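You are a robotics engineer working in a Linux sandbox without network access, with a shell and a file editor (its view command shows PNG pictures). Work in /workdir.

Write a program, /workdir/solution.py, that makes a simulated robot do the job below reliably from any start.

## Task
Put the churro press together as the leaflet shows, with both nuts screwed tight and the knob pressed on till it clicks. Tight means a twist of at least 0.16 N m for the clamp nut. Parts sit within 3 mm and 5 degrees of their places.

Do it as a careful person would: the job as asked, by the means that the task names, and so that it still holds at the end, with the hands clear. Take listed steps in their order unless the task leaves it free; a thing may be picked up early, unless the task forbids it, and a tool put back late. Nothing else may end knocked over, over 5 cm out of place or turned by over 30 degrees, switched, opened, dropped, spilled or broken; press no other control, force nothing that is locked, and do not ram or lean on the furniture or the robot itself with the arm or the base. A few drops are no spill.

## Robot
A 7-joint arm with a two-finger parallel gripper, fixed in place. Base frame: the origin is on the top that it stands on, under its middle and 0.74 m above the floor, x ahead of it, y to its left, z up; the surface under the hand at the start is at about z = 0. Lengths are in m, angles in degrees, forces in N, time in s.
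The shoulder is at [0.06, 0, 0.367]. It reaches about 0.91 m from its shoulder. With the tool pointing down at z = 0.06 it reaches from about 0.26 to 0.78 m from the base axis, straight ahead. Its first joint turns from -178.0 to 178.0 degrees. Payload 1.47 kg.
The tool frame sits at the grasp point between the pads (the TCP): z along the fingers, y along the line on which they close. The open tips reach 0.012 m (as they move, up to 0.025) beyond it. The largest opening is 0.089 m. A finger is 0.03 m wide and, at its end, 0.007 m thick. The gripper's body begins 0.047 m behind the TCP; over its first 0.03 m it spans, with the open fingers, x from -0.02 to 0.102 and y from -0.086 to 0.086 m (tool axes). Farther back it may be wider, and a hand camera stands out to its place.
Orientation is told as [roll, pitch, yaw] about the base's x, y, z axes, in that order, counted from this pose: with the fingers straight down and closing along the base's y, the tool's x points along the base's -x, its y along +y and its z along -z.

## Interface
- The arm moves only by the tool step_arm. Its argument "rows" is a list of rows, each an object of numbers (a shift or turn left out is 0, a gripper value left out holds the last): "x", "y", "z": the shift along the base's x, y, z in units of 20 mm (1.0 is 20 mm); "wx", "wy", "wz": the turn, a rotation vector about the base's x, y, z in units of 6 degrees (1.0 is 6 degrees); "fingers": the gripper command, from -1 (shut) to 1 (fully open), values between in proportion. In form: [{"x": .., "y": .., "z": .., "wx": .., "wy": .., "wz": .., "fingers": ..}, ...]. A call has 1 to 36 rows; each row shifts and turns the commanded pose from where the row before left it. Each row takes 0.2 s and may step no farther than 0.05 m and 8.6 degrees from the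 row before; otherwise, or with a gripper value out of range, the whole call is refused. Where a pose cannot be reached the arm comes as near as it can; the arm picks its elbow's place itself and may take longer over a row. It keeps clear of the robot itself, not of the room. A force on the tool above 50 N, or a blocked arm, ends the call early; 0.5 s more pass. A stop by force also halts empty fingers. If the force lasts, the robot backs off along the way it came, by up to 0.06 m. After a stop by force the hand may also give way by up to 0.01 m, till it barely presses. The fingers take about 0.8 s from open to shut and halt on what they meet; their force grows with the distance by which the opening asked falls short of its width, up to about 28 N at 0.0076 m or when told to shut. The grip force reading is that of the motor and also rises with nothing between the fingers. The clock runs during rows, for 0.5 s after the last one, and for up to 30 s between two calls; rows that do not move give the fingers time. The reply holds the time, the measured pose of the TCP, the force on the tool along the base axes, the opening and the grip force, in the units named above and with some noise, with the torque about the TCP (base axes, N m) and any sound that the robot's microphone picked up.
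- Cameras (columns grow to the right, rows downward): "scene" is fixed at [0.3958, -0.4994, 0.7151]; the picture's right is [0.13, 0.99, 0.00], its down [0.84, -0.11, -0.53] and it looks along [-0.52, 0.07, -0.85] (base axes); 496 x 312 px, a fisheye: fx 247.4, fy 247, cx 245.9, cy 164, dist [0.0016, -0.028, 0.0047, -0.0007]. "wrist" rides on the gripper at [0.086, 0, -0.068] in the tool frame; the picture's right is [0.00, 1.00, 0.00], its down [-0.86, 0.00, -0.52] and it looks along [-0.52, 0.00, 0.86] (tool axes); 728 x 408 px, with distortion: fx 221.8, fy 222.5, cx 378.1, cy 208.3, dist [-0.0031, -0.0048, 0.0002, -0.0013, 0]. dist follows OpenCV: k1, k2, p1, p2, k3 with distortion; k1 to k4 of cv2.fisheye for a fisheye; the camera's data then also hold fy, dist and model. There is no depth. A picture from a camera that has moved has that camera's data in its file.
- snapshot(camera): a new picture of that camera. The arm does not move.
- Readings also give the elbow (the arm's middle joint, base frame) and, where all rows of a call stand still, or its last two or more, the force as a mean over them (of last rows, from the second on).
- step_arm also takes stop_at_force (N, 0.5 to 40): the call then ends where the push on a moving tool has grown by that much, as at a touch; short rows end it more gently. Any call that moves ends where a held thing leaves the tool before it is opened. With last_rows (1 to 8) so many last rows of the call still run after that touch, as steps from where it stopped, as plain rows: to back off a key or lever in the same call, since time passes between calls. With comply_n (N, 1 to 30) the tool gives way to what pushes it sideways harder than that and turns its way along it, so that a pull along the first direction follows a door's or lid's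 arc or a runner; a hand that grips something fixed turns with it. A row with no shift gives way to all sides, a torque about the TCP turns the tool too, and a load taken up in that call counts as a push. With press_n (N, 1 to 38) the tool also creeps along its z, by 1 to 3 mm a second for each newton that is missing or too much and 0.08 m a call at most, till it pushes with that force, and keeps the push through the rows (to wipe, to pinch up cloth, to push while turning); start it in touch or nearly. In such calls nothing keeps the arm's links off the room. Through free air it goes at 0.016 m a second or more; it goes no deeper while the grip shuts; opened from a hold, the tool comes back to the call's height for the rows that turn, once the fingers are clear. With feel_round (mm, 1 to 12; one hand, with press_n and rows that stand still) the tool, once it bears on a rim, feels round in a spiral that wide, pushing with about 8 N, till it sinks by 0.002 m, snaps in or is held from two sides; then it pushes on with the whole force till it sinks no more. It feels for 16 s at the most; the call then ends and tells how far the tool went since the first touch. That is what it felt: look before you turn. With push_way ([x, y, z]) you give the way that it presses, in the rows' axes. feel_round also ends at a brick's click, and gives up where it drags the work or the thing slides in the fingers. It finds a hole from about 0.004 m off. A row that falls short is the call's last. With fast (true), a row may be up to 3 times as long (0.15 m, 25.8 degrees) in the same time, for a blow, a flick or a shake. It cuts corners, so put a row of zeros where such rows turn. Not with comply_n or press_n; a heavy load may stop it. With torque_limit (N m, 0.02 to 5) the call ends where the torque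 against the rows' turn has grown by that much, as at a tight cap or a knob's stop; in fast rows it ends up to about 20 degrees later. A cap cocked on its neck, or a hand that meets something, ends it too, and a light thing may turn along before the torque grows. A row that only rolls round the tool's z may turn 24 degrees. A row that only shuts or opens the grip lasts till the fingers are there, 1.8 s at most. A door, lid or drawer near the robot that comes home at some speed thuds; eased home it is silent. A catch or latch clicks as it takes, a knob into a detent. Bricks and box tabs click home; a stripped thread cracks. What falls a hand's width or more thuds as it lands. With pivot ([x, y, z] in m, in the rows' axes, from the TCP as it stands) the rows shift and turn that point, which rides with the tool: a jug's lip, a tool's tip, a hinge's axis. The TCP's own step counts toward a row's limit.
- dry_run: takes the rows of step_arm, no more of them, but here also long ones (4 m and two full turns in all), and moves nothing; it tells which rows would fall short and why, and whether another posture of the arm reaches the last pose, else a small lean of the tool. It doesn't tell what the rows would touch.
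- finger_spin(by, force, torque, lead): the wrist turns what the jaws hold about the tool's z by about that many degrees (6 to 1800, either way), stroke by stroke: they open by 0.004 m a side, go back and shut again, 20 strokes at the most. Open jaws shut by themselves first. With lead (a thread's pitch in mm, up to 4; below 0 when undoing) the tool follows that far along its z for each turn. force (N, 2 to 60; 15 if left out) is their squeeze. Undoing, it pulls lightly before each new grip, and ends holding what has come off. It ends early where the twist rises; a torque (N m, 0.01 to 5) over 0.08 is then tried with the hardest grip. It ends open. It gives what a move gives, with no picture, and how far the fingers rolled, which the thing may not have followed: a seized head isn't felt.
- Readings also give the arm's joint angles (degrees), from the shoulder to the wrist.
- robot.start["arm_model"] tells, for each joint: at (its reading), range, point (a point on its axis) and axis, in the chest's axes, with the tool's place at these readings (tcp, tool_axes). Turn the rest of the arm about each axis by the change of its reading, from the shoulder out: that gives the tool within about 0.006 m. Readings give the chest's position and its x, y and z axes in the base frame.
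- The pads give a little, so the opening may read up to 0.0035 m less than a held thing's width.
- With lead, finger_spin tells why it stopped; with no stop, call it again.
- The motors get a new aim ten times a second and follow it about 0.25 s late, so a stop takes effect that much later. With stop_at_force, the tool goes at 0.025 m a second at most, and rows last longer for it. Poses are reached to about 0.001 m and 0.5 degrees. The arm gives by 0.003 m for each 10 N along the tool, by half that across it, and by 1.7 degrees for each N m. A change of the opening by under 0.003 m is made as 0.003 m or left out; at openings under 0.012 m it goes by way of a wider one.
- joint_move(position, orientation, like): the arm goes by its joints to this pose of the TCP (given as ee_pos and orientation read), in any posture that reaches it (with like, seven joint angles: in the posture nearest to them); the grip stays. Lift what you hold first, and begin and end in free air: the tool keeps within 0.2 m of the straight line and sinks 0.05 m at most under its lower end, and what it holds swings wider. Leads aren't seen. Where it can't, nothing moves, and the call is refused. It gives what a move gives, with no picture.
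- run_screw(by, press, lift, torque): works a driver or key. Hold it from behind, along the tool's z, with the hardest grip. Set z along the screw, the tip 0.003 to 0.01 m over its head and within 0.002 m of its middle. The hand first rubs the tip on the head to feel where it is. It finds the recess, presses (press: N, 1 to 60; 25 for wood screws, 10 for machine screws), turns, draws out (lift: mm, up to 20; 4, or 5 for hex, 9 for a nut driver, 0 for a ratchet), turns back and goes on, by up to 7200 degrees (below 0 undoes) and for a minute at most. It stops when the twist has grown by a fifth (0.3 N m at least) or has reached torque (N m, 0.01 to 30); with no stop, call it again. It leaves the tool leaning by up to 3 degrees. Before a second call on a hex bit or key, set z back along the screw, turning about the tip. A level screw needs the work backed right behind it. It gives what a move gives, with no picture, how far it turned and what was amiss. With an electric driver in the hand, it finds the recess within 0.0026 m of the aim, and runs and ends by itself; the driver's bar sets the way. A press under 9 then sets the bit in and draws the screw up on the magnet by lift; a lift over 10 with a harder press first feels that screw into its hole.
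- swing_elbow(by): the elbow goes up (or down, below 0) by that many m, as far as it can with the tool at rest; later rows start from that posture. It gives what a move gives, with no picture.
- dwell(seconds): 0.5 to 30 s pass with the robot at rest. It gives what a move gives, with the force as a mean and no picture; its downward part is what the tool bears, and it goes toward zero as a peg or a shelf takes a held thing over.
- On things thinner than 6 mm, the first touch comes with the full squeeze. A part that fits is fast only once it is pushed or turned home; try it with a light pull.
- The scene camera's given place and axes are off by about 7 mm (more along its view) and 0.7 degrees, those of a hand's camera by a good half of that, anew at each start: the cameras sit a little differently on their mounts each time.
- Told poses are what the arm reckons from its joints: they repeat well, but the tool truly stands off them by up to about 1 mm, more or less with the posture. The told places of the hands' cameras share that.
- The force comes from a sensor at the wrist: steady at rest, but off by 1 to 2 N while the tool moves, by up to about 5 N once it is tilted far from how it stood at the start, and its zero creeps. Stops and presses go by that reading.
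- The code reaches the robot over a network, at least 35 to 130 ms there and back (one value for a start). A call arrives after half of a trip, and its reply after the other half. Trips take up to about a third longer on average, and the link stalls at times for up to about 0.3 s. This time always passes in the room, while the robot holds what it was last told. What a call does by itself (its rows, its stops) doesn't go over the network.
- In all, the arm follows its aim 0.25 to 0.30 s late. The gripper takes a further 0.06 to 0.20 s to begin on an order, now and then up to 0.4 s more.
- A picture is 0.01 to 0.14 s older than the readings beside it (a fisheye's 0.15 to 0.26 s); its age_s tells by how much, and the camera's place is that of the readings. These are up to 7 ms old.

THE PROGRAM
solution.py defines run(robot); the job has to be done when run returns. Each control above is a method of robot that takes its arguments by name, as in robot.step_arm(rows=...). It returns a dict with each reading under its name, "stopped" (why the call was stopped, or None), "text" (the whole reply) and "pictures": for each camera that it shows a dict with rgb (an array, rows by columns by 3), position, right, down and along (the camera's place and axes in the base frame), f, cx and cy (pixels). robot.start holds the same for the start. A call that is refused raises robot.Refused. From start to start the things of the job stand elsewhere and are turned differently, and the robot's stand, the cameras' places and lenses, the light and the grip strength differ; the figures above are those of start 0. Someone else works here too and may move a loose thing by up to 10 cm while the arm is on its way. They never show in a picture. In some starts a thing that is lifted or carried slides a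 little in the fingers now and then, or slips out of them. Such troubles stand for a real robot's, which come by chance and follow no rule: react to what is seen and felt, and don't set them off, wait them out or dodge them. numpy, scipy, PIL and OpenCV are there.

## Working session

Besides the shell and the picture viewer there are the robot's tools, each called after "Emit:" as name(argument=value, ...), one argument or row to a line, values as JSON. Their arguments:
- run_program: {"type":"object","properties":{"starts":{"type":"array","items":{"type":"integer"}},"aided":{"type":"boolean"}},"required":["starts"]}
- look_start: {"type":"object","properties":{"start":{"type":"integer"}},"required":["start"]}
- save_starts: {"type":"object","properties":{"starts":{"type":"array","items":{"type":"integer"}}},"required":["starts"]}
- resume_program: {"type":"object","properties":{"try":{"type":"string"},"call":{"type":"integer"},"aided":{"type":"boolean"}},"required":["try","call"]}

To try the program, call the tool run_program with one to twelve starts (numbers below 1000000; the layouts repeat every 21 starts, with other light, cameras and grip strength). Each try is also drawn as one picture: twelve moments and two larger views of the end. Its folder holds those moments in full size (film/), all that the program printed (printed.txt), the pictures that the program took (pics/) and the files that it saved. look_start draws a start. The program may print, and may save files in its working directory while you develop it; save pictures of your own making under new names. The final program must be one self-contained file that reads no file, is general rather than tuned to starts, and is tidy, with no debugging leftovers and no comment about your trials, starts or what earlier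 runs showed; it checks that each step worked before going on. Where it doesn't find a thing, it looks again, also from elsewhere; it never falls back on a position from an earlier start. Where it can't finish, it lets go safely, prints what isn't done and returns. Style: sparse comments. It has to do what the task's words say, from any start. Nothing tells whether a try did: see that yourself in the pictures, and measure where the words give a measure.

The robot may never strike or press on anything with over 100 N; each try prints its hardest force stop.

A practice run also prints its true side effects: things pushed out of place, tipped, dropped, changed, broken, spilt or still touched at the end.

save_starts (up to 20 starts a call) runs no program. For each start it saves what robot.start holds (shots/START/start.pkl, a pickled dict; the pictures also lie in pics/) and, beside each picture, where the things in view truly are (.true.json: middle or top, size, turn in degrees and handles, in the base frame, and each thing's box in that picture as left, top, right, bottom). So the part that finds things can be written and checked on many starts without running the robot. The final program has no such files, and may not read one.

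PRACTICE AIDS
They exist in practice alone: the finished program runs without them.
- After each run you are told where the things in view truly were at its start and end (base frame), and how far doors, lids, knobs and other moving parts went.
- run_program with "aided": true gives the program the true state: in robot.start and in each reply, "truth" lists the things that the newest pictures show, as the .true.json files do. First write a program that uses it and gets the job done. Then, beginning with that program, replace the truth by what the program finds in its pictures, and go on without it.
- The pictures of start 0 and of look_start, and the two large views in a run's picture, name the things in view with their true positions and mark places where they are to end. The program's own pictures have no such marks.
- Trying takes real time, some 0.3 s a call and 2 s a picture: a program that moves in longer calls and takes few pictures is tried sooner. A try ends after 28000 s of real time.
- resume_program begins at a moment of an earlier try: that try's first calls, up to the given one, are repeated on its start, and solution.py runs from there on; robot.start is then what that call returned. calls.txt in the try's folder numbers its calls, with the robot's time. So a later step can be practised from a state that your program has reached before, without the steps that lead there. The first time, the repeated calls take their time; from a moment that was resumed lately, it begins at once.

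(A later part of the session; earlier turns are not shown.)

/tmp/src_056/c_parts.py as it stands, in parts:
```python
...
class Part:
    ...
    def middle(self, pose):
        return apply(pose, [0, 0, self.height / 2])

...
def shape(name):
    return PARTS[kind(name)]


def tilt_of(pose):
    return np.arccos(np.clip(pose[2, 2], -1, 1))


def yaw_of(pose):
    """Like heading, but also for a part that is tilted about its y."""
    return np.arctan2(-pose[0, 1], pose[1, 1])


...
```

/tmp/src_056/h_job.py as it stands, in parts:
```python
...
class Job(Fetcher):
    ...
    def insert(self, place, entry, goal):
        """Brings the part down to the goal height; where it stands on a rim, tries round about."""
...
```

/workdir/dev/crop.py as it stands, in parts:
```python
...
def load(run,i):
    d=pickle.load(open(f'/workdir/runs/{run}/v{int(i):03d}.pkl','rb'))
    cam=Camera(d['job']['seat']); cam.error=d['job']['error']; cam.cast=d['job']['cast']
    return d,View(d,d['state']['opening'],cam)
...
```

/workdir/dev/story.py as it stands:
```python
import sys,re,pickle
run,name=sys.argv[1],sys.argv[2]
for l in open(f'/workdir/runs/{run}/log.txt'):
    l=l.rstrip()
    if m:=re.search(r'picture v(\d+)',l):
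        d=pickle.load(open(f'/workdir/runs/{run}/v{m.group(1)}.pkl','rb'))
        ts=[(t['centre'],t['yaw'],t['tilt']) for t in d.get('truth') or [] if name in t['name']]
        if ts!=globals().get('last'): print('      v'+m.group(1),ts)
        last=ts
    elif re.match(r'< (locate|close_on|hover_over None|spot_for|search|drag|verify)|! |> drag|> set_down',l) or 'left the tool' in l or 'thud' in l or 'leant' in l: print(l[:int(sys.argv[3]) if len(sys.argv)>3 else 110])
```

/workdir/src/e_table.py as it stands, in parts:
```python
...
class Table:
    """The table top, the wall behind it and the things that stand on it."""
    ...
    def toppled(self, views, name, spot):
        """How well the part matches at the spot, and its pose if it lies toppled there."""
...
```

```bash
cd /workdir; n=$(grep -n "DRILL drop second" runs/057_start314/log.txt | cut -d: -f1); sed -n "$((n+76)),+70p" runs/057_start314/log.txt | cut -c1-230; python3 dev/story.py 057_start314 nut 130 | tail -40
```

```text
< close_on False <-1.0 -0.1 27.0 h-141.9 t179.9>
> hover_over second nut (<362.0 -122.9 30.3 h-172.2 t160.0> <361.8 -123.1 30.3 h-172.2 t160.0>)
   #671 dry every row is in reach
   #672 step_ 6 t 1273.5 [0.382, -0.1196, 0.28] [0.5, -20.0, -172.3] F [-0.2, -0.2, 0.1] M [0.01, -0.05, 0.0] op 0.0432 0.1 J [-7, -6, -7, 130, -9, 75, -19] 
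   #673 picture v122
   #674 step_ 1 t 1274.5 [0.3821, -0.1197, 0.2799] [0.5, -20.1, -172.4] F [-0.3, -0.2, 0.1] M [0.02, -0.07, 0.0] op 0.0432 0.1 J [-8, -6, -7, 130, -9, 75, -19] 
   #675 step_ 6 6 t 1283.2 [0.3821, -0.1199, 0.087] [0.4, -20.1, -172.3] F [-0.3, -0.2, 0.3] M [0.02, -0.07, 0.0] op 0.0432 0.0 J [-8, 19, -8, 138, -9, 42, -16] 
   #676 picture v123
> locate (v122 v123) second nut
  fit <365.1 -122.8 0.0 h-0.0 t0.0> inhand <13.3 -0.9 87.1 h-172.7 t160.0> 0.51
  fit <365.1 -122.8 0.0 h-0.0 t0.0> inhand <13.3 -0.9 87.1 h-172.7 t160.0> 0.53
< locate <365.1 -122.8 0.0 h-0.0 t0.0>
< hover_over (<365.2 -122.7 30.3 h-172.2 t160.0> ((0 0) 0.136 0.031 0.003 0.012 True) False)
> close_on second nut (<365.2 -122.7 30.3 h-172.2 t160.0> ((0 0) 0.136 0.031 0.003 0.012 True) False)
   #677 step_ 1 t 1284.6 [0.3806, -0.12, 0.0731] [0.4, -20.1, -172.3] F [-0.1, -0.3, 0.3] M [0.05, -0.04, 0.0] op 0.0432 0.1 J [-8, 21, -8, 138, -9, 39, -16] 
   #678 step_ 13 4 t 1287.6 [0.3668, -0.123, 0.0355] [0.3, -20.1, -172.3] F [-0.4, -0.2, 1.5] M [0.03, -0.03, 0.01] op 0.0432 0.0 J [-9, 27, -8, 140, -9, 32, -16] ["stop 12: FORCE lies on the row's line, as far along as the tool g
   #679 step_ 2 t 1288.7 [0.3859, -0.1195, 0.087] [-0.1, -19.9, -172.1] F [0.2, -0.3, 0.0] M [0.02, 0.01, 0.0] op 0.0432 0.1 J [-9, 19, -7, 138, -8, 42, -17] 
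< close_on False <-1.0 -0.1 27.0 h-141.9 t179.9>
> hover_over second nut (<362.0 -122.9 30.3 h-172.2 t160.0> <361.8 -123.1 30.3 h-172.2 t160.0> <365.2 -122.7 30.3 h-172.2 t160.0>)
   #680 dry every row is in reach
   #681 step_ 13 t 1292.3 [0.4049, -0.1386, 0.2797] [-0.1, -37.9, 158.1] F [-0.5, -0.1, 0.1] M [-0.01, -0.09, -0.02] op 0.0432 0.1 J [-12, 16, -11, 106, 2, 96, -2] 
   #682 picture v124
   #683 step_ 1 t 1293.4 [0.405, -0.1385, 0.2798] [-0.1, -37.9, 158.2] F [-0.4, 0.0, 0.1] M [-0.03, -0.07, -0.01] op 0.0432 0.0 J [-12, 16, -11, 106, 2, 96, -2] 
   #684 step_ 6 6 t 1302.4 [0.4051, -0.1383, 0.0778] [-0.2, -37.9, 158.3] F [-0.4, -0.1, 0.3] M [0.01, -0.09, -0.01] op 0.0432 0.0 J [-13, 37, -9, 112, 6, 70, -4] 
   #685 picture v125
> locate (v124 v125) second nut
  fit <356.1 -117.5 0.0 h-0.0 t0.0> inhand <5.4 -1.3 94.1 h162.6 t142.2> 0.42
  fit <356.1 -117.5 0.0 h-0.0 t0.0> inhand <5.4 -1.3 94.1 h162.6 t142.2> 0.43
< locate <356.1 -117.5 0.0 h-0.0 t0.0>
   #686 step_ 6 t 1304.8 [0.4047, -0.1378, 0.2807] [-0.1, -37.7, 158.2] F [-0.1, 0.1, 0.2] M [-0.02, -0.04, 0.01] op 0.0432 0.0 J [-12, 16, -11, 106, 2, 96, -2] 
< hover_over None
> hover_over second nut (<362.0 -122.9 30.3 h-172.2 t160.0> <361.8 -123.1 30.3 h-172.2 t160.0> <365.2 -122.7 30.3 h-172.2 t160.0>)
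> drag second nut
   #687 dry every row is in reach
   #688 step_ 14 t 1310.2 [0.3759, -0.1146, 0.2801] [9.8, 0.1, 90.1] F [-0.4, -0.2, 0.1] M [0.03, -0.06, 0.01] op 0.0432 0.1 J [-9, -15, -8, 139, -6, 65, 76] 
   #689 step_ 1 t 1311.6 [0.376, -0.1146, 0.28] [9.8, 0.1, 90.1] F [-0.5, -0.2, 0.1] M [0.03, -0.09, 0.01] op 0.0 16.4 J [-9, -15, -8, 139, -6, 65, 76] 
   #690 step_ 7 6 t 1320.8 [0.371, -0.1144, 0.0743] [9.8, 0.0, 90.2] F [-0.3, -0.2, 0.2] M [0.02, -0.08, 0.01] op 0.0 16.9 J [-10, 15, -8, 149, -2, 26, 74] 
   #691 step_ 19 3 t 1323.8 [0.3673, -0.1147, 0.0465] [9.8, 0.0, 90.2] F [0.0, -0.1, 0.4] M [0.01, -0.06, 0.01] op 0.0 16.0 J [-10, 20, -8, 149, -1, 20, 73] ["stop 12: FORCE lies on the row's line, as far along as the tool got"]
   #692 step_ 16 5 [0, 0, -1] 15 t 1327.4 [0.4305, -0.0975, 0.0252] [10.0, 0.0, 90.1] F [-0.3, -0.3, -0.1] M [0.04, -0.06, 0.0] op 0.0 16.4 J [-8, 30, -6, 136, 2, 24, 76] ["stop 16: FORCE lies on the row's line, as far along as th
   #693 step_ 4 t 1328.9 [0.4395, -0.0982, 0.0841] [10.0, 0.0, 90.0] F [-0.4, 0.0, 0.0] M [-0.01, -0.08, 0.02] op 0.0 16.7 J [-6, 20, -7, 136, 0, 33, 77] 
   #694 step_ 5 t 1330.5 [0.4395, -0.0978, 0.1342] [10.0, 0.1, 90.0] F [-0.7, -0.2, -0.2] M [0.02, -0.11, 0.01] op 0.0 16.6 J [-5, 12, -8, 136, -1, 41, 78] 
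   #695 step_ 10 t 1333.2 [0.4403, -0.0979, 0.4206] [0.1, 0.0, 90.1] F [-0.6, -0.2, -0.1] M [0.02, -0.09, 0.01] op 0.0 16.6 J [-5, -17, -8, 119, -2, 78, 78] 
   #696 step_ 1 t 1335.1 [0.4404, -0.0979, 0.4204] [0.1, 0.0, 90.0] F [-0.5, -0.1, -0.1] M [0.0, -0.08, 0.02] op 0.0887 0.1 J [-5, -17, -8, 119, -2, 78, 78] 
   #697 step_ 9 t 1337.6 [0.395, -0.107, 0.3098] [0.4, -0.1, 32.5] F [-0.4, -0.3, 0.1] M [0.03, -0.06, 0.01] op 0.0887 0.1 J [-15, -22, -2, 141, -1, 61, 130] 
   #698 step_ 2 6 t 1338.7 [0.3952, -0.107, 0.31] [0.4, -0.1, 32.5] F [-0.4, -0.2, 0.1] M [0.03, -0.06, 0.01] op 0.0887 0.0 J [-15, -22, -2, 141, -1, 61, 130] 
   #699 picture v126
   #700 step_ 12 t 1341.9 [0.395, -0.1073, 0.3097] [0.1, 0.1, 112.3] F [-0.4, -0.2, -0.1] M [0.04, -0.08, 0.02] op 0.0887 0.0 J [-4, -22, -13, 141, -6, 61, 55] 
   #701 joint t 1343.1 [0.395, -0.1072, 0.3098] [0.1, 0.0, 112.2] F [-0.6, -0.1, 0.0] M [0.02, -0.1, 0.02] op 0.0887 0.0 J [-17, -22, -1, 141, 0, 60, 50] 
   #702 step_ 2 6 t 1344.1 [0.3951, -0.1071, 0.3101] [0.1, 0.1, 112.2] F [-0.6, 0.0, 0.0] M [-0.01, -0.1, 0.01] op 0.0887 0.0 J [-17, -22, -1, 141, 0, 60, 51] 
   #703 picture v127
   #704 step_ 14 t 1347.8 [0.3952, -0.107, 0.3103] [-0.1, 0.0, -147.8] F [-0.6, -0.1, 0.1] M [0.01, -0.1, 0.01] op 0.0887 0.0 J [-1, -23, -16, 141, -7, 61, -44] 
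   #705 joint t 1349.0 [0.3949, -0.1071, 0.31] [-0.2, -0.1, -147.8] F [-0.5, -0.1, 0.1] M [0.0, -0.08, 0.02] op 0.0887 0.1 J [-17, -22, -1, 141, 0, 61, -50] 
   #706 step_ 2 6 t 1350.0 [0.3949, -0.1072, 0.3101] [-0.1, -0.1, -147.8] F [-0.4, -0.1, 0.2] M [0.0, -0.06, 0.02] op 0.0887 0.1 J [-17, -22, -1, 141, 0, 61, -50] 
   #707 picture v128
   #708 step_ 12 t 1353.3 [0.3949, -0.1068, 0.31] [0.0, 0.0, -67.6] F [-0.6, -0.3, 0.1] M [0.04, -0.09, 0.01] op 0.0887 0.0 J [-5, -22, -12, 141, -5, 61, -126] 
   #709 joint t 1354.4 [0.3949, -0.1068, 0.3101] [0.0, 0.0, -67.7] F [-0.5, -0.3, 0.0] M [0.02, -0.08, 0.02] op 0.0887 0.0 J [-16, -22, -2, 141, -1, 60, -129] 
   #710 step_ 2 6 t 1355.5 [0.3949, -0.1069, 0.3102] [0.0, 0.0, -67.7] F [-0.6, -0.3, 0.1] M [0.03, -0.08, 0.02] op 0.0887 0.1 J [-16, -22, -2, 141, -1, 60, -129] 
   #711 picture v129
< drag None
< hover_over None
> hover_over second nut (<362.0 -122.9 30.3 h-172.2 t160.0> <361.8 -123.1 30.3 h-172.2 t160.0> <365.2 -122.7 30.3 h-172.2 t160.0>)
   #712 dry every row is in reach
   #713 step_ 14 t 1359.7 [0.401, -0.1267, 0.2923] [-18.5, -14.5, -147.1] F [-0.6, -0.1, 0.3] M [0.0, -0.11, -0.01] op 0.0887 0.2 J [-22, 1, 2, 120, 0, 82, -51] 
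   #714 step_ 10 t 1362.3 [0.404, -0.1392, 0.2805] [-0.3, -38.1, 158.0] F [-0.5, -0.3, 0.3] M [0.03, -0.1, -0.03] op 0.0887 0.1 J [-20, 16, -2, 106, 1, 97, 0] 
   #715 picture v130
   #716 step_ 1 t 1364.0 [0.4039, -0.1394, 0.2806] [0.1, -38.0, 157.8] F [-0.5, -0.3, 0.2] M [0.02, -0.09, -0.02] op 0.0428 0.0 J [-20, 16, -2, 106, 0, 96, 0] 
   #717 step_ 6 6 t 1373.0 [0.4039, -0.1398, 0.0778] [0.0, -38.0, 157.9] F [-0.5, -0.4, 0.2] M [0.03, -0.09, -0.03] op 0.0428 0.0 J [-22, 37, 0, 112, 0, 70, 0] 
   #718 picture v131
> locate (v130 v131) second nut
  fit <361.9 -120.0 0.0 h-0.0 t0.0> inhand <11.0 -3.1 90.0 h162.3 t142.1> 0.36
  fit <355.8 -117.4 0.0 h-0.0 t0.0> inhand <5.8 -3.2 94.2 h162.3 t142.1> 0.38
< locate <285.6 -256.0 11.0 h-0.0 t0.0>
< close_on False <-1.0 -0.1 27.0 h-141.9 t179.9>
      v163 [([0.364, -0.121, 0.01], 158.0, 27), ([0.291, -0.258, 0.24], 86.0, 0)]
< locate <272.6 -274.2 11.0 h-0.0 t0.0>
      v165 [([0.291, -0.258, 0.24], 86.0, 0)]
< close_on False <-1.0 -0.1 27.0 h-141.9 t179.9>
> drag second nut
      v167 [([0.364, -0.121, 0.01], 158.0, 27), ([0.291, -0.258, 0.24], 86.0, 0)]
      v169 [([0.291, -0.258, 0.24], 86.0, 0)]
< drag None
< hover_over None
      v170 [([0.364, -0.121, 0.01], 158.0, 27), ([0.291, -0.258, 0.24], 86.0, 0)]
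      v175 [([0.291, -0.258, 0.24], 86.0, 0)]
      v176 [([0.364, -0.121, 0.01], 158.0, 27), ([0.291, -0.258, 0.24], 86.0, 0)]
      v182 [([0.291, -0.258, 0.24], 86.0, 0)]
      v185 [([0.364, -0.121, 0.01], 158.0, 27), ([0.291, -0.258, 0.24], 86.0, 0)]
      v188 [([0.291, -0.258, 0.24], 86.0, 0)]
      v189 [([0.364, -0.121, 0.01], 158.0, 27), ([0.291, -0.258, 0.24], 86.0, 0)]
      v191 [([0.291, -0.258, 0.24], 86.0, 0)]
      v195 [([0.364, -0.121, 0.01], 158.0, 27), ([0.291, -0.258, 0.24], 86.0, 0)]
< search True
! hover_over Failed the arm met something on its way down
! take Failed the arm met something on its way down
      v198 [([0.291, -0.258, 0.24], 86.0, 0)]
      v199 [([0.364, -0.121, 0.01], 158.0, 27), ([0.291, -0.258, 0.24], 86.0, 0)]
! hover_over Failed the arm met something on its way down
! take Failed the arm met something on its way down
      v202 [([0.291, -0.258, 0.24], 86.0, 0)]
      v203 [([0.364, -0.121, 0.01], 158.0, 27), ([0.291, -0.258, 0.24], 86.0, 0)]
! hover_over Failed the arm met something on its way down
! take Failed the arm met something on its way down
      v206 [([0.291, -0.258, 0.24], 86.0, 0)]
      v207 [([0.364, -0.121, 0.01], 158.0, 27), ([0.291, -0.258, 0.24], 86.0, 0)]
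! hover_over Failed the arm met something on its way down
! take Failed the arm met something on its way down
      v210 [([0.291, -0.258, 0.24], 86.0, 0)]
      v211 [([0.364, -0.121, 0.01], 158.0, 27), ([0.291, -0.258, 0.24], 86.0, 0)]
! hover_over Failed the arm met something on its way down
! take Failed the arm met something on its way down
! fit_part Failed the arm met something on its way down
```

```bash
cd /workdir; cat /tmp/crop.py; cat dev/vm.py; python3 dev/vm.py /tmp/a.png 2 1 0 057_start314:119,125,127,128 2>&1 | tail -3
```

```text
import sys,pickle,cv2,numpy as np
sys.path.insert(0,'/workdir')
import solution as S
# crop.py out name half scale run:idx,..
out,name,half,sc=sys.argv[1],sys.argv[2],int(sys.argv[3]),float(sys.argv[4]); T=[]
for a in sys.argv[5:]:
    run,idx=a.split(':'); c=None
    for i in idx.split(','):
        d=pickle.load(open(f'/workdir/runs/{run}/v{int(i):03d}.pkl','rb'))
        ts=[t['centre'] for t in d.get('truth') or [] if name in t['name']]
        if ts: c=ts[0]
        if c is None: continue
        P=S.told_pose(d); l=(np.array(c)-P[:3,3])@P[:3,:3]
        if l[2]<0.03: continue
        u,v=int(d['cx']+d['f']*l[0]/l[2]),int(d['cy']+d['f']*l[1]/l[2])
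        if not(0<u<728 and 0<v<408): continue
        im=cv2.copyMakeBorder(np.ascontiguousarray(d['rgb'][...,::-1]),half,half,half,half,0)[v:v+2*half,u:u+2*half]
        im=cv2.resize(im,None,fx=sc,fy=sc,interpolation=cv2.INTER_CUBIC)
        cv2.putText(im,run[-3:]+':'+i,(3,12),0,.45,(0,255,255)); T.append(im)
cols=max(1,1500//T[0].shape[1])
while len(T)%cols: T.append(T[0]*0)
cv2.imwrite(out,np.vstack([np.hstack(T[i:i+cols]) for i in range(0,len(T),cols)]))
import sys,pickle,cv2,numpy as np,glob
# vm.py out cols scale crop(0/1) run:idx,idx ...
out,cols,sc,crop=sys.argv[1],int(sys.argv[2]),float(sys.argv[3]),int(sys.argv[4]); T=[]
for a in sys.argv[5:]:
    run,idx=a.split(':')
    for i in idx.split(','):
        im=pickle.load(open(f'/workdir/runs/{run}/v{int(i):03d}.pkl','rb'))['rgb'][...,::-1]
        if crop: im=im[60:408,190:550]
        im=cv2.resize(im,None,fx=sc,fy=sc,interpolation=cv2.INTER_CUBIC if sc>1 else cv2.INTER_AREA)
        cv2.putText(im,run+':'+i,(3,12),0,.45,(0,255,255)); T.append(im)
while len(T)%cols: T.append(T[0]*0)
cv2.imwrite(out,np.vstack([np.hstack(T[i:i+cols]) for i in range(0,len(T),cols)]))
```

```bash
cd /workdir; python3 /tmp/crop.py /tmp/a.png nut 60 3 057_start314:119,121,125,126,127,128,129,131; grep -n "get_bearings" runs/057_start314/log.txt | cut -c1-150
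```

```text
1:> get_bearings
49:< get_bearings None (<287.7 -179.9 0.0 h93.7 t0.0> <1.8 2.8 -0.3 h-0.1 t0.2>)
```

View /tmp/a.png

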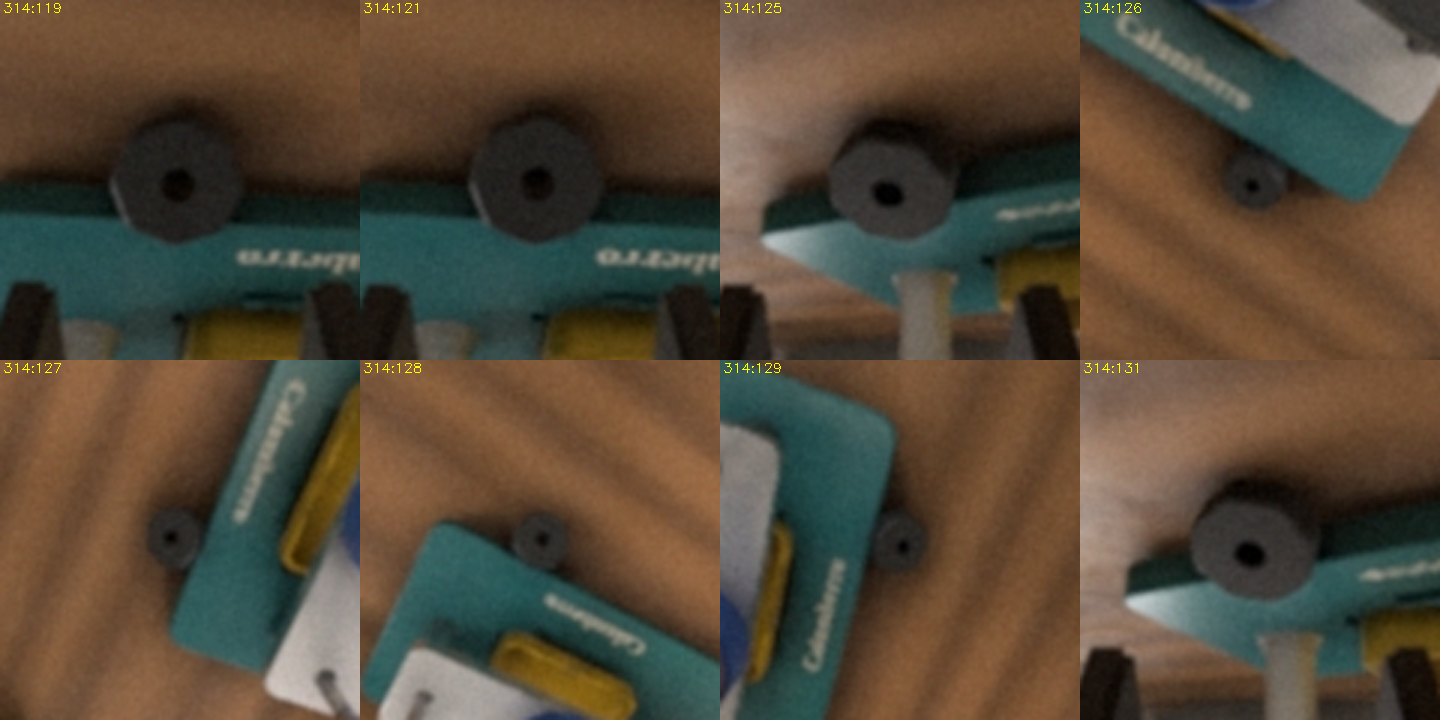

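```bash
cd /workdir; for x in "315 collar" "318 nut" "322 ring"; do set -- $x; echo == $1; grep "< get_bearings" runs/057_start$1/log.txt | cut -c1-80; python3 dev/story.py 057_start$1 $2 120 | awk '/search/{f=1} f' | tail -n 45 | head -45; done
```

```text
== 315
< get_bearings None (<278.4 -367.2 0.0 h69.0 t0.0> <0.6 1.7 -11.9 h-0.0 t0.5>)
< locate <295.9 -475.3 0.0 h-0.0 t0.0>
< hover_over None
> drag collar
! drag Failed there is no room to take the collar
! hover_over Failed there is no room to take the collar
! take Failed there is no room to take the collar
< search True
> drag collar
      v165 [([0.311, -0.479, 0.014], -130.0, 62)]
< drag None
< hover_over None
> drag collar
      v169 [([0.313, -0.48, 0.014], -136.0, 51)]
< drag None
< hover_over None
< search True
< locate <256.4 -443.2 11.0 h-0.0 t0.0>
< close_on False <-0.3 -0.4 26.4 h104.0 t179.9>
< locate <256.4 -443.2 11.0 h-0.0 t0.0>
< close_on False <-0.3 -0.4 26.4 h104.0 t179.9>
> drag collar
! drag Failed there is no room to take the collar
! hover_over Failed there is no room to take the collar
! take Failed there is no room to take the collar
< search True
! hover_over Failed the arm met something on its way down
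! take Failed the arm met something on its way down
< locate <304.4 -295.2 11.0 h-0.0 t0.0>
< close_on False <-0.3 -0.4 26.4 h104.0 t179.9>
      v209 [([0.313, -0.48, 0.013], -136.0, 51)]
< locate <304.4 -295.2 11.0 h-0.0 t0.0>
< close_on False <-0.3 -0.4 26.4 h104.0 t179.9>
> drag collar
! drag Failed there is no room to take the collar
! hover_over Failed there is no room to take the collar
! take Failed there is no room to take the collar
< search False
< search True
< locate <308.4 -474.4 0.0 h-40.0 t0.0>
< hover_over None
> drag collar
! drag Failed there is no room to take the collar
! hover_over Failed there is no room to take the collar
! take Failed there is no room to take the collar
! fit_part Failed there is no room to take the collar
== 318
< get_bearings None (<477.5 41.2 0.0 h41.4 t0.0> <0.6 -2.6 -4.0 h0.1 t0.4>)
< close_on True <5.8 -0.1 28.4 h102.4 t170.0>
> set_down
< spot_for_held (<533.3 -126.0 29.0 h89.4 t170.0> ((<564.1 -18.9 73.9 h102.3 t170.0> <564.1 -18.9 100.0 h102.3 t170.0> <
      v135 [([0.534, -0.128, 0.008], 34.0, 0), ([0.258, -0.022, 0.008], 31.0, 0)]
< locate <533.8 -126.9 0.0 h-13.1 t0.0>
      v137 [([0.534, -0.128, 0.008], 38.0, 0), ([0.258, -0.022, 0.008], 31.0, 0)]
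< close_on True <-0.1 -0.0 26.7 h163.5 t179.9>
   #740 step_ 1 t 1201.1 [0.5311, 0.1313, 0.3153] [0.0, -0.1, -105.4] F [-0.3, 0.6, -0.5] M [-0.09, -0.04, 0.01] op 0.04
      v138 [([0.816, 0.516, 0.008], -2.0, 0), ([0.258, -0.022, 0.008], 31.0, 0)]
< search True
> drag first nut
! drag Failed there is no room to take the first nut
! hover_over Failed there is no room to take the first nut
! take Failed there is no room to take the first nut
< search True
> drag first nut
! drag Failed there is no room to take the first nut
! hover_over Failed there is no room to take the first nut
! take Failed there is no room to take the first nut
< search True
> drag first nut
! drag Failed there is no room to take the first nut
! hover_over Failed there is no room to take the first nut
! take Failed there is no room to take the first nut
< search True
! hover_over Failed the arm met something on its way down
! take Failed the arm met something on its way down
< locate None
< hover_over None
< locate None
< hover_over None
< search True
< locate <537.1 89.0 11.0 h-0.0 t0.0>
< close_on False <-0.1 -0.0 26.7 h163.5 t179.9>
> drag first nut
! drag Failed there is no room to take the first nut
! hover_over Failed there is no room to take the first nut
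! take Failed there is no room to take the first nut
< search False
< search True
> drag first nut
! drag Failed there is no room to take the first nut
! hover_over Failed there is no room to take the first nut
! take Failed there is no room to take the first nut
! fit_part Failed there is no room to take the first nut
== 322
< get_bearings None (<256.5 99.6 0.0 h165.5 t0.0> <0.7 1.5 -2.6 h0.1 t0.3>)
< spot_for_held (<324.7 567.8 39.6 h-114.8 t116.1> ((<269.0 243.4 83.1 h-40.0 t180.0> <269.0 243.4 100.0 h-40.0 t180.0> 
< locate <329.7 583.8 0.0 h65.0 t0.0>
< close_on True <0.2 -0.0 46.7 h-179.6 t179.8>
   #346 step_ 11 t 616.8 [0.3925, 0.3599, 0.1215] [-0.1, 0.3, -137.8] F [-0.6, -0.1, -0.2] M [0.04, -0.08, -0.01] op 0.0
! put_in Failed the part slipped out of the fingers
< search True
< locate <383.7 436.7 0.0 h-0.0 t0.0>
< close_on True <0.0 0.2 48.5 h-126.4 t180.0>
< verify True
< locate <357.2 371.8 0.0 h-0.0 t0.0>
< close_on True <-0.0 0.0 25.4 h-128.8 t179.6>
   #426 step_ 1 t 744.4 [0.1793, 0.1737, 0.1868] [0.8, -0.2, -135.6] F [0.1, -0.2, 0.1] M [0.04, 0.0, 0.0] op 0.0636 0.1
      v080 [([0.152, 0.171, 0.015], -162.0, 27)]
< search True
> drag ring
! drag Failed there is no room to take the ring
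! hover_over Failed there is no room to take the ring
! take Failed there is no room to take the ring
< search True
> drag ring
! drag Failed there is no room to take the ring
! hover_over Failed there is no room to take the ring
! take Failed there is no room to take the ring
< search True
> drag ring
! drag Failed there is no room to take the ring
! hover_over Failed there is no room to take the ring
! take Failed there is no room to take the ring
< search False
< search True
> drag ring
! drag Failed there is no room to take the ring
! hover_over Failed there is no room to take the ring
! take Failed there is no room to take the ring
< search True
> drag ring
! drag Failed there is no room to take the ring
! hover_over Failed there is no room to take the ring
! take Failed there is no room to take the ring
< search True
> drag ring
! drag Failed there is no room to take the ring
! hover_over Failed there is no room to take the ring
! take Failed there is no room to take the ring
! fit_part Failed there is no room to take the ring
```

```bash
cd /workdir; cat dev/loc.py; cat dev/lib.py | head -40; grep -n "^> locate" runs/057_start320/log.txt | sed -n 4,12p; cat src/d_vision.py
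```

```text
import sys,re,glob,copy
sys.path.insert(0,'/workdir/dev')
from crop import *
pat,name=sys.argv[1],sys.argv[2]
key={'holder':'nozzle holder','nozzle':'star nozzle','plunger':'plunger'}.get(name,name)
for f in sorted(glob.glob(f'/workdir/runs/{pat}/log.txt')):
    run=f.split('/')[3]
    for m in re.finditer(r'> locate \(v(\d+) v(\d+)\) ([\w ]*'+name+r')\n',open(f).read()):
        try: (d0,v0),(d1,v1)=load(run,m[1]),load(run,m[2])
        except Exception as e: continue
        if not d1['truth']: continue
        t=Table(); t.__dict__.update(copy.deepcopy(d1['job']['table']))
        n=m[3]
        if n not in t.things: continue
        up,share=t.locate_upright(v1,n)
        spot=shape(n).middle(t.things[n])[:2]
        sc,ly=t.toppled([v0,v1],n,spot)
        pose=t.locate([v0,v1],n)
        tr=[x for x in things(d1) if key in x['name']]
        if not tr: print(run,m[2],'no truth'); continue
        tr=min(tr,key=lambda x:np.linalg.norm(np.array(x['centre'])[:2]-spot))
        if pose is None: print(run,m[2],'None share %.2f study %.2f'%(share,sc),tr['centre'],tr['tilt']); continue
        print(run,m[2],'share %.2f study %.2f %s'%(share,sc,ly is not None and round(np.degrees(tilt_of(ly)))),'-> tilt %d true %d'%(round(np.degrees(tilt_of(pose))),tr['tilt']),'err',np.round(1e3*(shape(n).middle(pose)-tr['centre']),1),'yaw %.0f'%np.degrees(yaw_of(pose)),tr['yaw'])
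import sys,pickle,glob,json,numpy as np,cv2
np.set_printoptions(precision=4,suppress=True,linewidth=180)
NAMES={'press stand':'stand','drip pan':'pan','bridge plate':'plate','nozzle holder':'holder','star nozzle':'nozzle','seal ring':'ring','dough barrel':'barrel','dough plunger':'plunger','guide bar':'bar','stop collar':'collar','clamp nut':'nut','palm knob':'knob','churro press leaflet':'leaflet','nozzle rest':'rest'}
def pics(run): return [pickle.load(open(f,'rb')) for f in sorted(glob.glob(f'/workdir/runs/{run}/v*.pkl'))]
def truth(P):
    d={}
    for p in P:
        for t in p['truth'] or []: d[(NAMES.get(t['name'],'other'),round(t['centre'][0],2),round(t['centre'][1],2))]=t
    return [(k[0],np.array(t['centre']),np.radians(t['yaw'])) for k,t in d.items()]
def src(*names):
    return ''.join(open(f).read() for n in names for f in glob.glob(f'/workdir/src/{n}_*.py'))
def views_of(P,G,cam=None):
    s=P[0]['state']; R=G['Rotation'].from_euler('xyz',s['orientation'],degrees=True).as_matrix()@np.diag([-1,1,-1])
    seat=P[0].get('job',{}).get('seat'); seat=np.linalg.inv(G['frame'](s['ee_pos'],R))@G['told_pose'](P[0]) if seat is None else seat
    cam=cam or G['Camera'](seat)
    return [G['View'](p,p['state']['opening'],cam) for p in P]
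def overlay(G,v,edges,pose,sc=3,half=70,label=''):
    pts,px,ac=G['trace'](v,edges,pose); c=v.project(G['apply'](pose,edges[:,:3])).mean(0).round().astype(int)
    M=np.float32([[sc,0,sc*(half-c[0])+(sc-1)/2],[0,sc,sc*(half-c[1])+(sc-1)/2]])
    im=cv2.warpAffine(v.rgb[...,::-1].copy(),M,(2*half*sc,2*half*sc),flags=cv2.INTER_CUBIC)
    for p in px:
        q=(M@[*p,1]).round().astype(int); cv2.circle(im,tuple(map(int,q)),1,(255,0,255),-1)
    cv2.putText(im,label,(3,12),0,.45,(0,255,255)); return im
def sheet(T,cols,out='/workdir/dev/m.png'):
    T=list(T)
    while len(T)%cols: T.append(T[0]*0)
    cv2.imwrite(out,np.vstack([np.hstack(T[i:i+cols]) for i in range(0,len(T),cols)]))
226:> locate (v25 v26) holder
310:> locate (v35 v36) holder
323:> locate (v37 v38) holder
335:> locate (v39 v40) holder
353:> locate (v41 v42) holder
365:> locate (v43 v44) holder
379:> locate (v45 v46) holder
391:> locate (v47 v48) holder
405:> locate (v49 v50) holder

# ---------------------------------------------------------------- seeing

HUES = {'wood': (0.28, -0.32), 'grey': (0.0, 0.0), 'teal': (-0.26, 0.02), 'blue': (-0.2, 0.42), 'olive': (0.04, -0.4),
        'green': (-0.35, -0.42), 'red': (0.7, -0.14), 'yellow': (0.2, -0.92)}  # log(R/G), log(B/G)
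CELL = 0.002


class Camera:
    """The wrist camera: its told seat on the hand, the error of that, and its colour cast."""

    def __init__(self, seat):
        self.seat = seat
        self.error = np.eye(4)
        self.cast = np.zeros(2)

    def balance(self, views):
        """Finds the cast under which both the table's wood and the room's grey show."""
        hues = np.vstack([view.hues[view.steep & (view.open_view > 0)][::41] for view in views])

        def like(colour, cast, reach=0.07):
            return hues[np.linalg.norm(hues - HUES[colour] - cast, axis=1) < reach] - HUES[colour]

        self.cast = max(product(np.arange(-0.4, 0.41, 0.04), repeat=2),
                        key=lambda cast: len(like('wood', cast)) * len(like('grey', cast)))
        for reach in (0.15, 0.12):
            self.cast = np.median(like('wood', self.cast, reach), axis=0)


def told_pose(picture):
    axes = Rotation.from_matrix(np.array([picture[k] for k in ('right', 'down', 'along')]).T)
    return frame(picture['position'], axes.as_matrix())


class View:
    def __init__(self, picture, opening, camera):
        self.camera, self.told = camera, told_pose(picture)
        self.hand = self.told @ inverse(camera.seat)
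        self.lens = np.array([[picture['f'], 0, picture['cx']], [0, picture['fy'], picture['cy']], [0, 0, 1]])
        self.size = picture['rgb'].shape[1::-1]
        maps = cv2.initUndistortRectifyMap(self.lens, np.array(picture['dist'], float), None, self.lens,
                                           self.size, cv2.CV_32FC1)
        self.rgb = cv2.remap(np.asarray(picture['rgb'], np.uint8), *maps, cv2.INTER_CUBIC,
                             borderMode=cv2.BORDER_REPLICATE)
        self.open_view = np.zeros(self.size[::-1], np.uint8)
        self.open_view[3:-32, 3:-3] = 1
        fingers = finger_spheres(round(opening, 3))
        for side in (-1, 1):
            for section in range(6):
                spheres = fingers[fingers[:, 1] * side > 0][4 * section:4 * section + 8]
                self.hide(apply(self.hand, box_points(spheres)))

    @property
    def pose(self):
        return self.told @ self.camera.error

    def project(self, points, pose=None):
        pose = self.pose if pose is None else pose
        local = (points - pose[:3, 3]) @ pose[:3, :3] @ self.lens.T
        return local[..., :2] / np.maximum(local[..., 2:], 0.01)

    def hide(self, points, mask=None):
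        """Marks the hull of these points as not to be looked at."""
        hull = cv2.convexHull(self.project(points).clip(-9000, 9000).astype(np.int32))
        cv2.fillConvexPoly(self.open_view if mask is None else mask, hull, 0)

    def shows(self, pixels):
        x, y = np.moveaxis(pixels.round().clip(0, np.array(self.size) - 1).astype(int), -1, 0)
        return self.open_view[y, x] > 0

    @cached_property
    def steep(self):
        """Where the picture looks down steeply enough to tell places on the table."""
        pixels = np.dstack(np.meshgrid(np.arange(self.size[0]), np.arange(self.size[1]), [1]))
        rays = pixels @ (self.told[:3, :3] @ inverse(self.lens)).T
        return rays[..., 2] < -np.clip(self.told[2, 3] / 0.9, 0.25, 0.53) * np.linalg.norm(rays, axis=2)

    @cached_property
    def lab(self):
        return cv2.cvtColor(self.rgb.astype(np.float32) / 255, cv2.COLOR_RGB2Lab)

    @cached_property
    def log_rgb(self):
        return np.log(cv2.GaussianBlur(self.rgb.astype(np.float32), (0, 0), 0.7) + 8)

    @property
    def hues(self):
        return self.log_rgb[..., ::2] - self.log_rgb[..., 1:2]

    @cached_property
    def colours(self):
        """For each colour a map of where it shows."""
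        rgb = self.log_rgb
        red, blue = np.moveaxis(self.hues - np.float32(self.camera.cast), 2, 0)
        nearest = np.argmin([(red - r) ** 2 + (blue - b) ** 2 for r, b in HUES.values()], axis=0)
        maps = {name: nearest == i for i, name in enumerate(HUES)}
        wood = (maps['wood'] & (self.open_view > 0)).astype(np.float32)
        light = rgb[..., 1]
        around = cv2.blur(light * wood, (81, 81)) + 0.01 * (light * wood).sum() / (wood.sum() + 1)
        light = light - around / (cv2.blur(wood, (81, 81)) + 0.01)
        maps['dark'], maps['pale'] = maps['grey'] & (light < 0.1), maps['grey'] & (light > 0.1)
        maps['dim'] = maps['dark'] | maps['wood'] & (light < -0.5)  # a dark flank mirrors the table
        maps['yellow'] |= (self.rgb[..., 1] > 235) & (blue < -0.06)
        maps['bright line'] = (cv2.morphologyEx(rgb[..., 2], cv2.MORPH_TOPHAT, np.ones((9, 9))) / 0.5).clip(0, 1)
        return {name: (255 * m).astype(np.uint8) for name, m in maps.items()}


def box_points(spheres):
    corners = np.array([[x, y, z] for x in (-1, 1) for y in (-1, 1) for z in (-1, 1)])
    return (spheres[:, None, :3] + corners * spheres[:, None, 3:]).reshape(-1, 3)


class Map:
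    """A square of the table seen from straight above, put together from views."""

    def __init__(self, views, middle, reach, blind=()):
        self.views, self.count = views, int(2 * reach / CELL)
        self.corner = np.array(middle[:2]) - reach
        self.grid = self.corner + CELL * np.dstack(np.meshgrid(*[np.arange(self.count)] * 2))
        self.masks = [view.open_view * view.steep for view in views]
        for view, mask in zip(views, self.masks):
            for points in blind:
                if (((points - view.pose[:3, 3]) @ view.pose[:3, 2]) > 0.02).all():
                    view.hide(points, mask)

    def layer(self, colour, level, only=None):
        """How much of the colour lies at that height, and by how many views each cell is seen."""
        sums = np.zeros((self.count, self.count, 2), np.float32)
        plane = np.array([[CELL, 0, self.corner[0]], [0, CELL, self.corner[1]], [0, 0, level], [0, 0, 1]])
        for view, mask in zip(self.views, self.masks):
            if only in (None, view):
                sums += cv2.warpPerspective(np.dstack([view.colours[colour] * mask, 255 * mask]),
                                            view.lens @ (inverse(view.pose) @ plane)[:3], (self.count, self.count),
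                                            flags=cv2.INTER_LINEAR | cv2.WARP_INVERSE_MAP)
        return sums[..., 0] / np.maximum(sums[..., 1], 1), sums[..., 1] / 255

    def covers(self, name, pose):
        """The share of the part's outline that would be in view."""
        part = shape(name)
        cells = (apply(pose, part.edges[:, :3])[None, :, :2] - self.corner) / CELL
        return (sample(self.layer(part.colour, part.level)[1], cells) > 0.5).mean()

    def find(self, name, allowed, lift=0.0):
        """The best match of the part's colour and shape: its score, up to 1, and its pose."""
        part = shape(name)
        colour, seen = self.layer(part.colour, part.level + lift)
        seen = seen.clip(0, 1)
        span = int((np.hypot(*part.half) + 0.014) / CELL)
        offsets = CELL * np.dstack(np.meshgrid(*[np.arange(-span, span + 1)] * 2))
        free, best = allowed(self.grid), (0.0, flat(*self.corner))
        for yaw in np.radians(np.arange(0, 180, 4) if shape(name).long else [0]):
            depth = outside(offsets, column(flat(0, 0, yaw), part.half, 0, part.corner))
            if part.hole:
                depth = np.maximum(depth, part.hole - np.hypot(offsets[..., 0], offsets[..., 1]))
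            inner, outer = np.float32(depth < 0), np.float32((depth > 0.003) & (depth < 0.014))
            inner, outer = inner / inner.sum(), outer / outer.sum()
            score = free * correlate((colour - 0.5) * seen, inner - outer)
            cell = np.unravel_index(score.argmax(), score.shape)
            if score[cell] > best[0]:
                best = (float(score[cell]), flat(*self.grid[cell], yaw, lift))
        return best

    def study(self, name, allowed, lift=0.0):
        """The way of lying whose outline best matches the part's colour in each view: its score and pose."""
        part, middle, level = shape(name), self.corner + CELL * self.count / 2, 0.015 + lift
        layers = [(view.pose[:3, 3], *self.layer(part.flank, level, view)) for view in self.views]
        layers = [(eye, colour * seen, seen) for eye, colour, seen in layers if seen.mean() > 0.3]
        free, best = allowed(self.grid), (0.0, flat(*middle))
        for tilt in part.tilts:
            for yaw in np.radians(np.arange(0, 360, 5) if 0 < tilt < 3 else [0]):
                common, either = np.zeros((2, self.count, self.count))
                for eye, colour, seen in layers:
                    inner = shadow(part, raised(part.resting(middle, yaw, tilt), lift), eye, level)
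                    rim = cv2.dilate(inner, np.ones((11, 11))) - inner
                    common += correlate(colour, inner)
                    either += correlate(0.8 * seen + 0.2, inner) + correlate(colour, rim)
                score = free * common / (either + 1)
                cell = np.unravel_index(score.argmax(), score.shape)
                if score[cell] > best[0]:
                    best = (float(score[cell]), raised(part.resting(self.grid[cell], yaw, tilt), lift))
        return best


def correlate(image, kernel):
    return cv2.filter2D(image, -1, kernel, borderType=cv2.BORDER_CONSTANT)


def shadow(part, pose, eye, level):
    """The map cells round the part's middle that it covers at that height, seen from the eye."""
    hulls = [apply(pose, hull) - eye for hull in part.hulls]
    hulls = [(eye + hull * (level - eye[2]) / hull[:, 2:] - part.middle(pose))[:, :2] / CELL for hull in hulls]
    span = int(min(abs(np.vstack(hulls)).max(), 60)) + 6
    fine = np.zeros((8 * span + 4, 8 * span + 4), np.float32)
    for hull in hulls:
        cv2.fillConvexPoly(fine, cv2.convexHull(np.int32(4 * (hull + span) + 2)), 1.0)
    return cv2.resize(fine, None, fx=0.25, fy=0.25, interpolation=cv2.INTER_AREA)


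def outside(points, obstacle):
    """Signed level distance of points from an obstacle."""
    x, y, yaw, half_x, half_y, corner = obstacle[:6]
    local = abs((points - [x, y]) @ about_z(yaw)[:2, :2]) - [half_x, half_y]
    return np.linalg.norm(local.clip(0), axis=-1) + local.max(axis=-1).clip(None, 0) - corner


def twist(values):
    return frame(values[:3], rotation(values[3:6]))


def trace(view, edges, pose):
    """The model's visible edge points, their pixels and their normals in the picture."""
    points, normals = apply(pose, edges[:, :3]), edges[:, 3:6] @ pose[:3, :3].T
    pixels = view.project(points)
    along = view.project(points + 1e-4 * np.cross(pose[:3, 2], normals)) - pixels
    across = along[:, ::-1] * [1, -1] / (np.linalg.norm(along, axis=1, keepdims=True) + 1e-12)
    facing = ((view.pose[:3, 3] - points) * normals).sum(axis=1)
    keep = (facing * edges[:, 6] >= 0) & view.shows(pixels)
    return edges[keep, :3], pixels[keep], across[keep]


def sample(image, pixels):
    pixels = pixels.astype(np.float32)
    return cv2.remap(image, pixels[..., 0], pixels[..., 1], cv2.INTER_CUBIC, borderMode=cv2.BORDER_REPLICATE)


def nearest_edges(view, pixels, across, reach):
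    """How far along each normal the picture has an edge, and how strong that is."""
    steps = np.arange(-reach - 2, reach + 2.01, 0.25)
    lines = pixels[:, None] + across[:, None] * steps[:, None]
    along = (across[:, ::-1] * [1, -1])[:, None]
    profile = np.mean([sample(view.lab, lines + side * along) for side in (-0.8, 0, 0.8)], axis=0)
    slope = 4 * np.linalg.norm(gaussian_filter1d(profile, 2, axis=1, order=1), axis=2)
    before, middle, after = slope[:, :-2], slope[:, 1:-1], slope[:, 2:]
    peaks = (middle >= before) & (middle > after) & (abs(steps[1:-1]) <= reach)
    best = np.arange(len(pixels)), (peaks * middle * np.exp(-(steps[1:-1] / reach) ** 2)).argmax(axis=1)
    fine = 0.125 * (before - after)[best] / np.minimum((before - 2 * middle + after)[best], -1e-9)
    darkness = (18 / (profile[..., 0].mean(axis=1).clip(0) + 1)).clip(1, 2.5)
    return steps[1:-1][best[1]] + fine * peaks[best], (middle * peaks)[best] * darkness


def contrast(view, edges, pose):
    """How strongly most of these edges show."""
    _, pixels, across = trace(view, edges, pose)
    return np.median(nearest_edges(view, pixels, across, 1.5)[1]) if len(pixels) else 0.0


def colour_share(view, colour, points):
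    pixels = view.project(points)
    shown = view.shows(pixels)
    return (sample(view.colours[colour], pixels[None])[0] / 255 * shown).sum() / max(shown.sum(), 1)


def unmoved(before, after, edges, pose):
    """Whether the edges of a held part lie in the later view where they lay in the earlier."""
    _, pixels, across = trace(before, edges, pose)
    (first, strength), (second, _) = (nearest_edges(view, pixels, across, 2) for view in (before, after))
    same = abs(first - second) < 0.6
    sets = [(strength > 3) & (abs(across[:, axis]) > 0.7) for axis in (0, 1)]
    return all(same[chosen].mean() > 0.6 for chosen in sets if chosen.any())


def best_placed(view, edges, poses):
    """Of these poses, which lie near one another, the one that puts the model on the strongest edges."""
    middle = poses[len(poses) // 2]
    points, _, across = trace(view, edges, middle)
    if len(points) < 8:
        return middle
    pixels = view.project(np.array([apply(pose, points) for pose in poses]))
    step = sample(view.lab, pixels + 0.7 * across) - sample(view.lab, pixels - 0.7 * across)
    return poses[np.sqrt(np.linalg.norm(step, axis=-1)).mean(axis=1).argmax()]


def around(pose, reach):
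    line = np.linspace(-reach, reach, 2 * int(reach / 0.0008) + 1)
    return [shifted(pose, [x, y]) for x in line for y in line]


def fit(views, edges, pose, spread, basis=None, reaches=(3, 2, 1.5), seat_spread=None):
    """Lays the model's edges on those in the views, moving it within the spread of each axis of the basis.

    With seat_spread the camera's seat is corrected too. Returns the pose and the share of edges that match.
    """
    camera = views[0].camera
    basis = pose if basis is None else basis
    local, seat = inverse(basis) @ pose, camera.error
    spread = np.r_[spread, np.zeros(6) if seat_spread is None else seat_spread]
    free = np.flatnonzero(spread)

    def unpack(x):
        values = np.zeros(12)
        values[free] = x * spread[free]
        return basis @ twist(values[:6]) @ local, seat @ twist(values[6:])

    def misses(x):
        model, error = unpack(x)
        return np.concatenate([((view.project(apply(model, points), view.told @ error) - found) * across).sum(axis=1)
                               for view, points, found, across in matches])

    x = np.zeros(len(free))
    for reach in reaches:
        matches, tried = [], 0
        for view in views:
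            points, pixels, across = trace(view, edges, pose)
            if len(points):
                offset, strength = nearest_edges(view, pixels, across, reach)
                good = strength > 1.5
                matches.append((view, points[good], (pixels + across * offset[:, None])[good], across[good]))
                tried += len(points)
        if tried < 12:
            return pose, 0.0
        slopes = np.array([misses(x + step) - misses(x) for step in 0.01 * np.eye(len(x))]).T / 0.01
        for scale in (reach, reach / 2, reach / 4, reach / 4):
            miss = misses(x)
            weighted = slopes.T / (1 + (miss / scale) ** 2)
            x = x - np.linalg.solve(weighted @ slopes + np.eye(len(x)), weighted @ miss + x)
        pose, camera.error = unpack(x)
    return pose, (abs(misses(x)) < 0.7).sum() / tried


STRAIGHT, ASKEW = [0.0004, 0.0003, 0.003, 0.003, 0.005, 0.005], [0.003, 0.0005, 0.003, 0.005, 0.08, 0.01]


def fit_held(view, edges, pose, spread):
    return fit([view], edges, pose, spread, view.hand @ frame([0, 0, 0.015]))


def slid_to(view, edges, pose):
    """Where a held part has slid: straight down between the pads, unless another way fits clearly better."""
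    pads = view.hand @ frame([0, 0, 0.015])

    def best(xs, zs, tilts, spread):
        poses = [pads @ frame([x, 0, z], rotation([0, tilt, 0])) @ inverse(pads) @ pose
                 for x, z, tilt in product(xs, zs, np.radians(tilts))]
        return fit_held(view, edges, best_placed(view, edges, poses), spread)

    straight = best([0], np.arange(-0.004, 0.012, 0.0005), [0], STRAIGHT)
    askew = best(np.linspace(-0.008, 0.008, 17), np.linspace(-0.006, 0.01, 17), np.linspace(-12, 12, 9), ASKEW)
    return askew if askew[1] > straight[1] + 0.15 else straight
```

```bash
cd /workdir; cat dev/crop.py; cat > /tmp/t320.py <<'E'
import sys,copy
sys.path.insert(0,'/workdir/dev')
from crop import *
run='057_start320'
L={i:load(run,i) for i in (35,36,37,38,39,40)}
t=Table(); t.__dict__.update(copy.deepcopy(L[40][0]['job']['table']))
spot=np.array([0.395,-0.225])
for s in ([35,36],[37,38],[39,40],[37,38,39,40],[35,36,37,38]):
    sc,p=t.toppled([L[i][1] for i in s],'holder',spot)
    print(s,round(sc,2),p is not None and (np.degrees(tilt_of(p)).round(),np.degrees(yaw_of(p)).round(),shape('holder').middle(p)))
E
python3 /tmp/t320.py; python3 /tmp/crop.py /tmp/a.png "nozzle holder" 90 2 057_start320:35,36,37,38,39,40
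```

```text
import sys,pickle,cv2,numpy as np
sys.path.insert(0,'/workdir')
import importlib.util
src=''.join(open(f).read() for f in sorted(__import__('glob').glob('/workdir/src/[a-z]_*.py')))
exec(src)
def load(run,i):
    d=pickle.load(open(f'/workdir/runs/{run}/v{int(i):03d}.pkl','rb'))
    cam=Camera(d['job']['seat']); cam.error=d['job']['error']; cam.cast=d['job']['cast']
    return d,View(d,d['state']['opening'],cam)
def things(d):
    t=d['truth']; return t['things'] if isinstance(t,dict) else t
if __name__=='__main__':
    out,name,cols,half=sys.argv[1],sys.argv[2],int(sys.argv[3]),int(sys.argv[4]); T=[]
    for a in sys.argv[5:]:
        run,idx=a.split(':')
        for i in idx.split(','):
            d,v=load(run,i)
            c=min([np.array(t['centre']) for t in things(d) if name in t['name']],key=lambda c:np.linalg.norm(c-v.hand[:3,3]))
            p=v.project(c)
            im=cv2.getRectSubPix(v.rgb,(2*half,2*half),tuple(map(float,p)))[...,::-1]
            im=cv2.resize(im,(240,240),interpolation=cv2.INTER_CUBIC)
            im=np.uint8(255*(im/255.)**0.7)
            cv2.putText(im,run[-8:]+':'+i,(3,12),0,.45,(0,255,255)); T.append(im)
    while len(T)%cols: T.append(T[0]*0)
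    cv2.imwrite(out,np.vstack([np.hstack(T[i:i+cols]) for i in range(0,len(T),cols)]))
[35, 36] 0.86 (np.float64(180.0), np.float64(-0.0), array([ 0.396, -0.226,  0.033]))
[37, 38] 0.74 (np.float64(48.0), np.float64(-110.0), array([ 0.404     , -0.224     ,  0.03867642]))
[39, 40] 0.89 (np.float64(180.0), np.float64(-0.0), array([ 0.396, -0.226,  0.033]))
[37, 38, 39, 40] 0.76 (np.float64(180.0), np.float64(-0.0), array([ 0.396, -0.226,  0.033]))
[35, 36, 37, 38] 0.76 (np.float64(48.0), np.float64(80.0), array([ 0.402     , -0.232     ,  0.03867642]))
```

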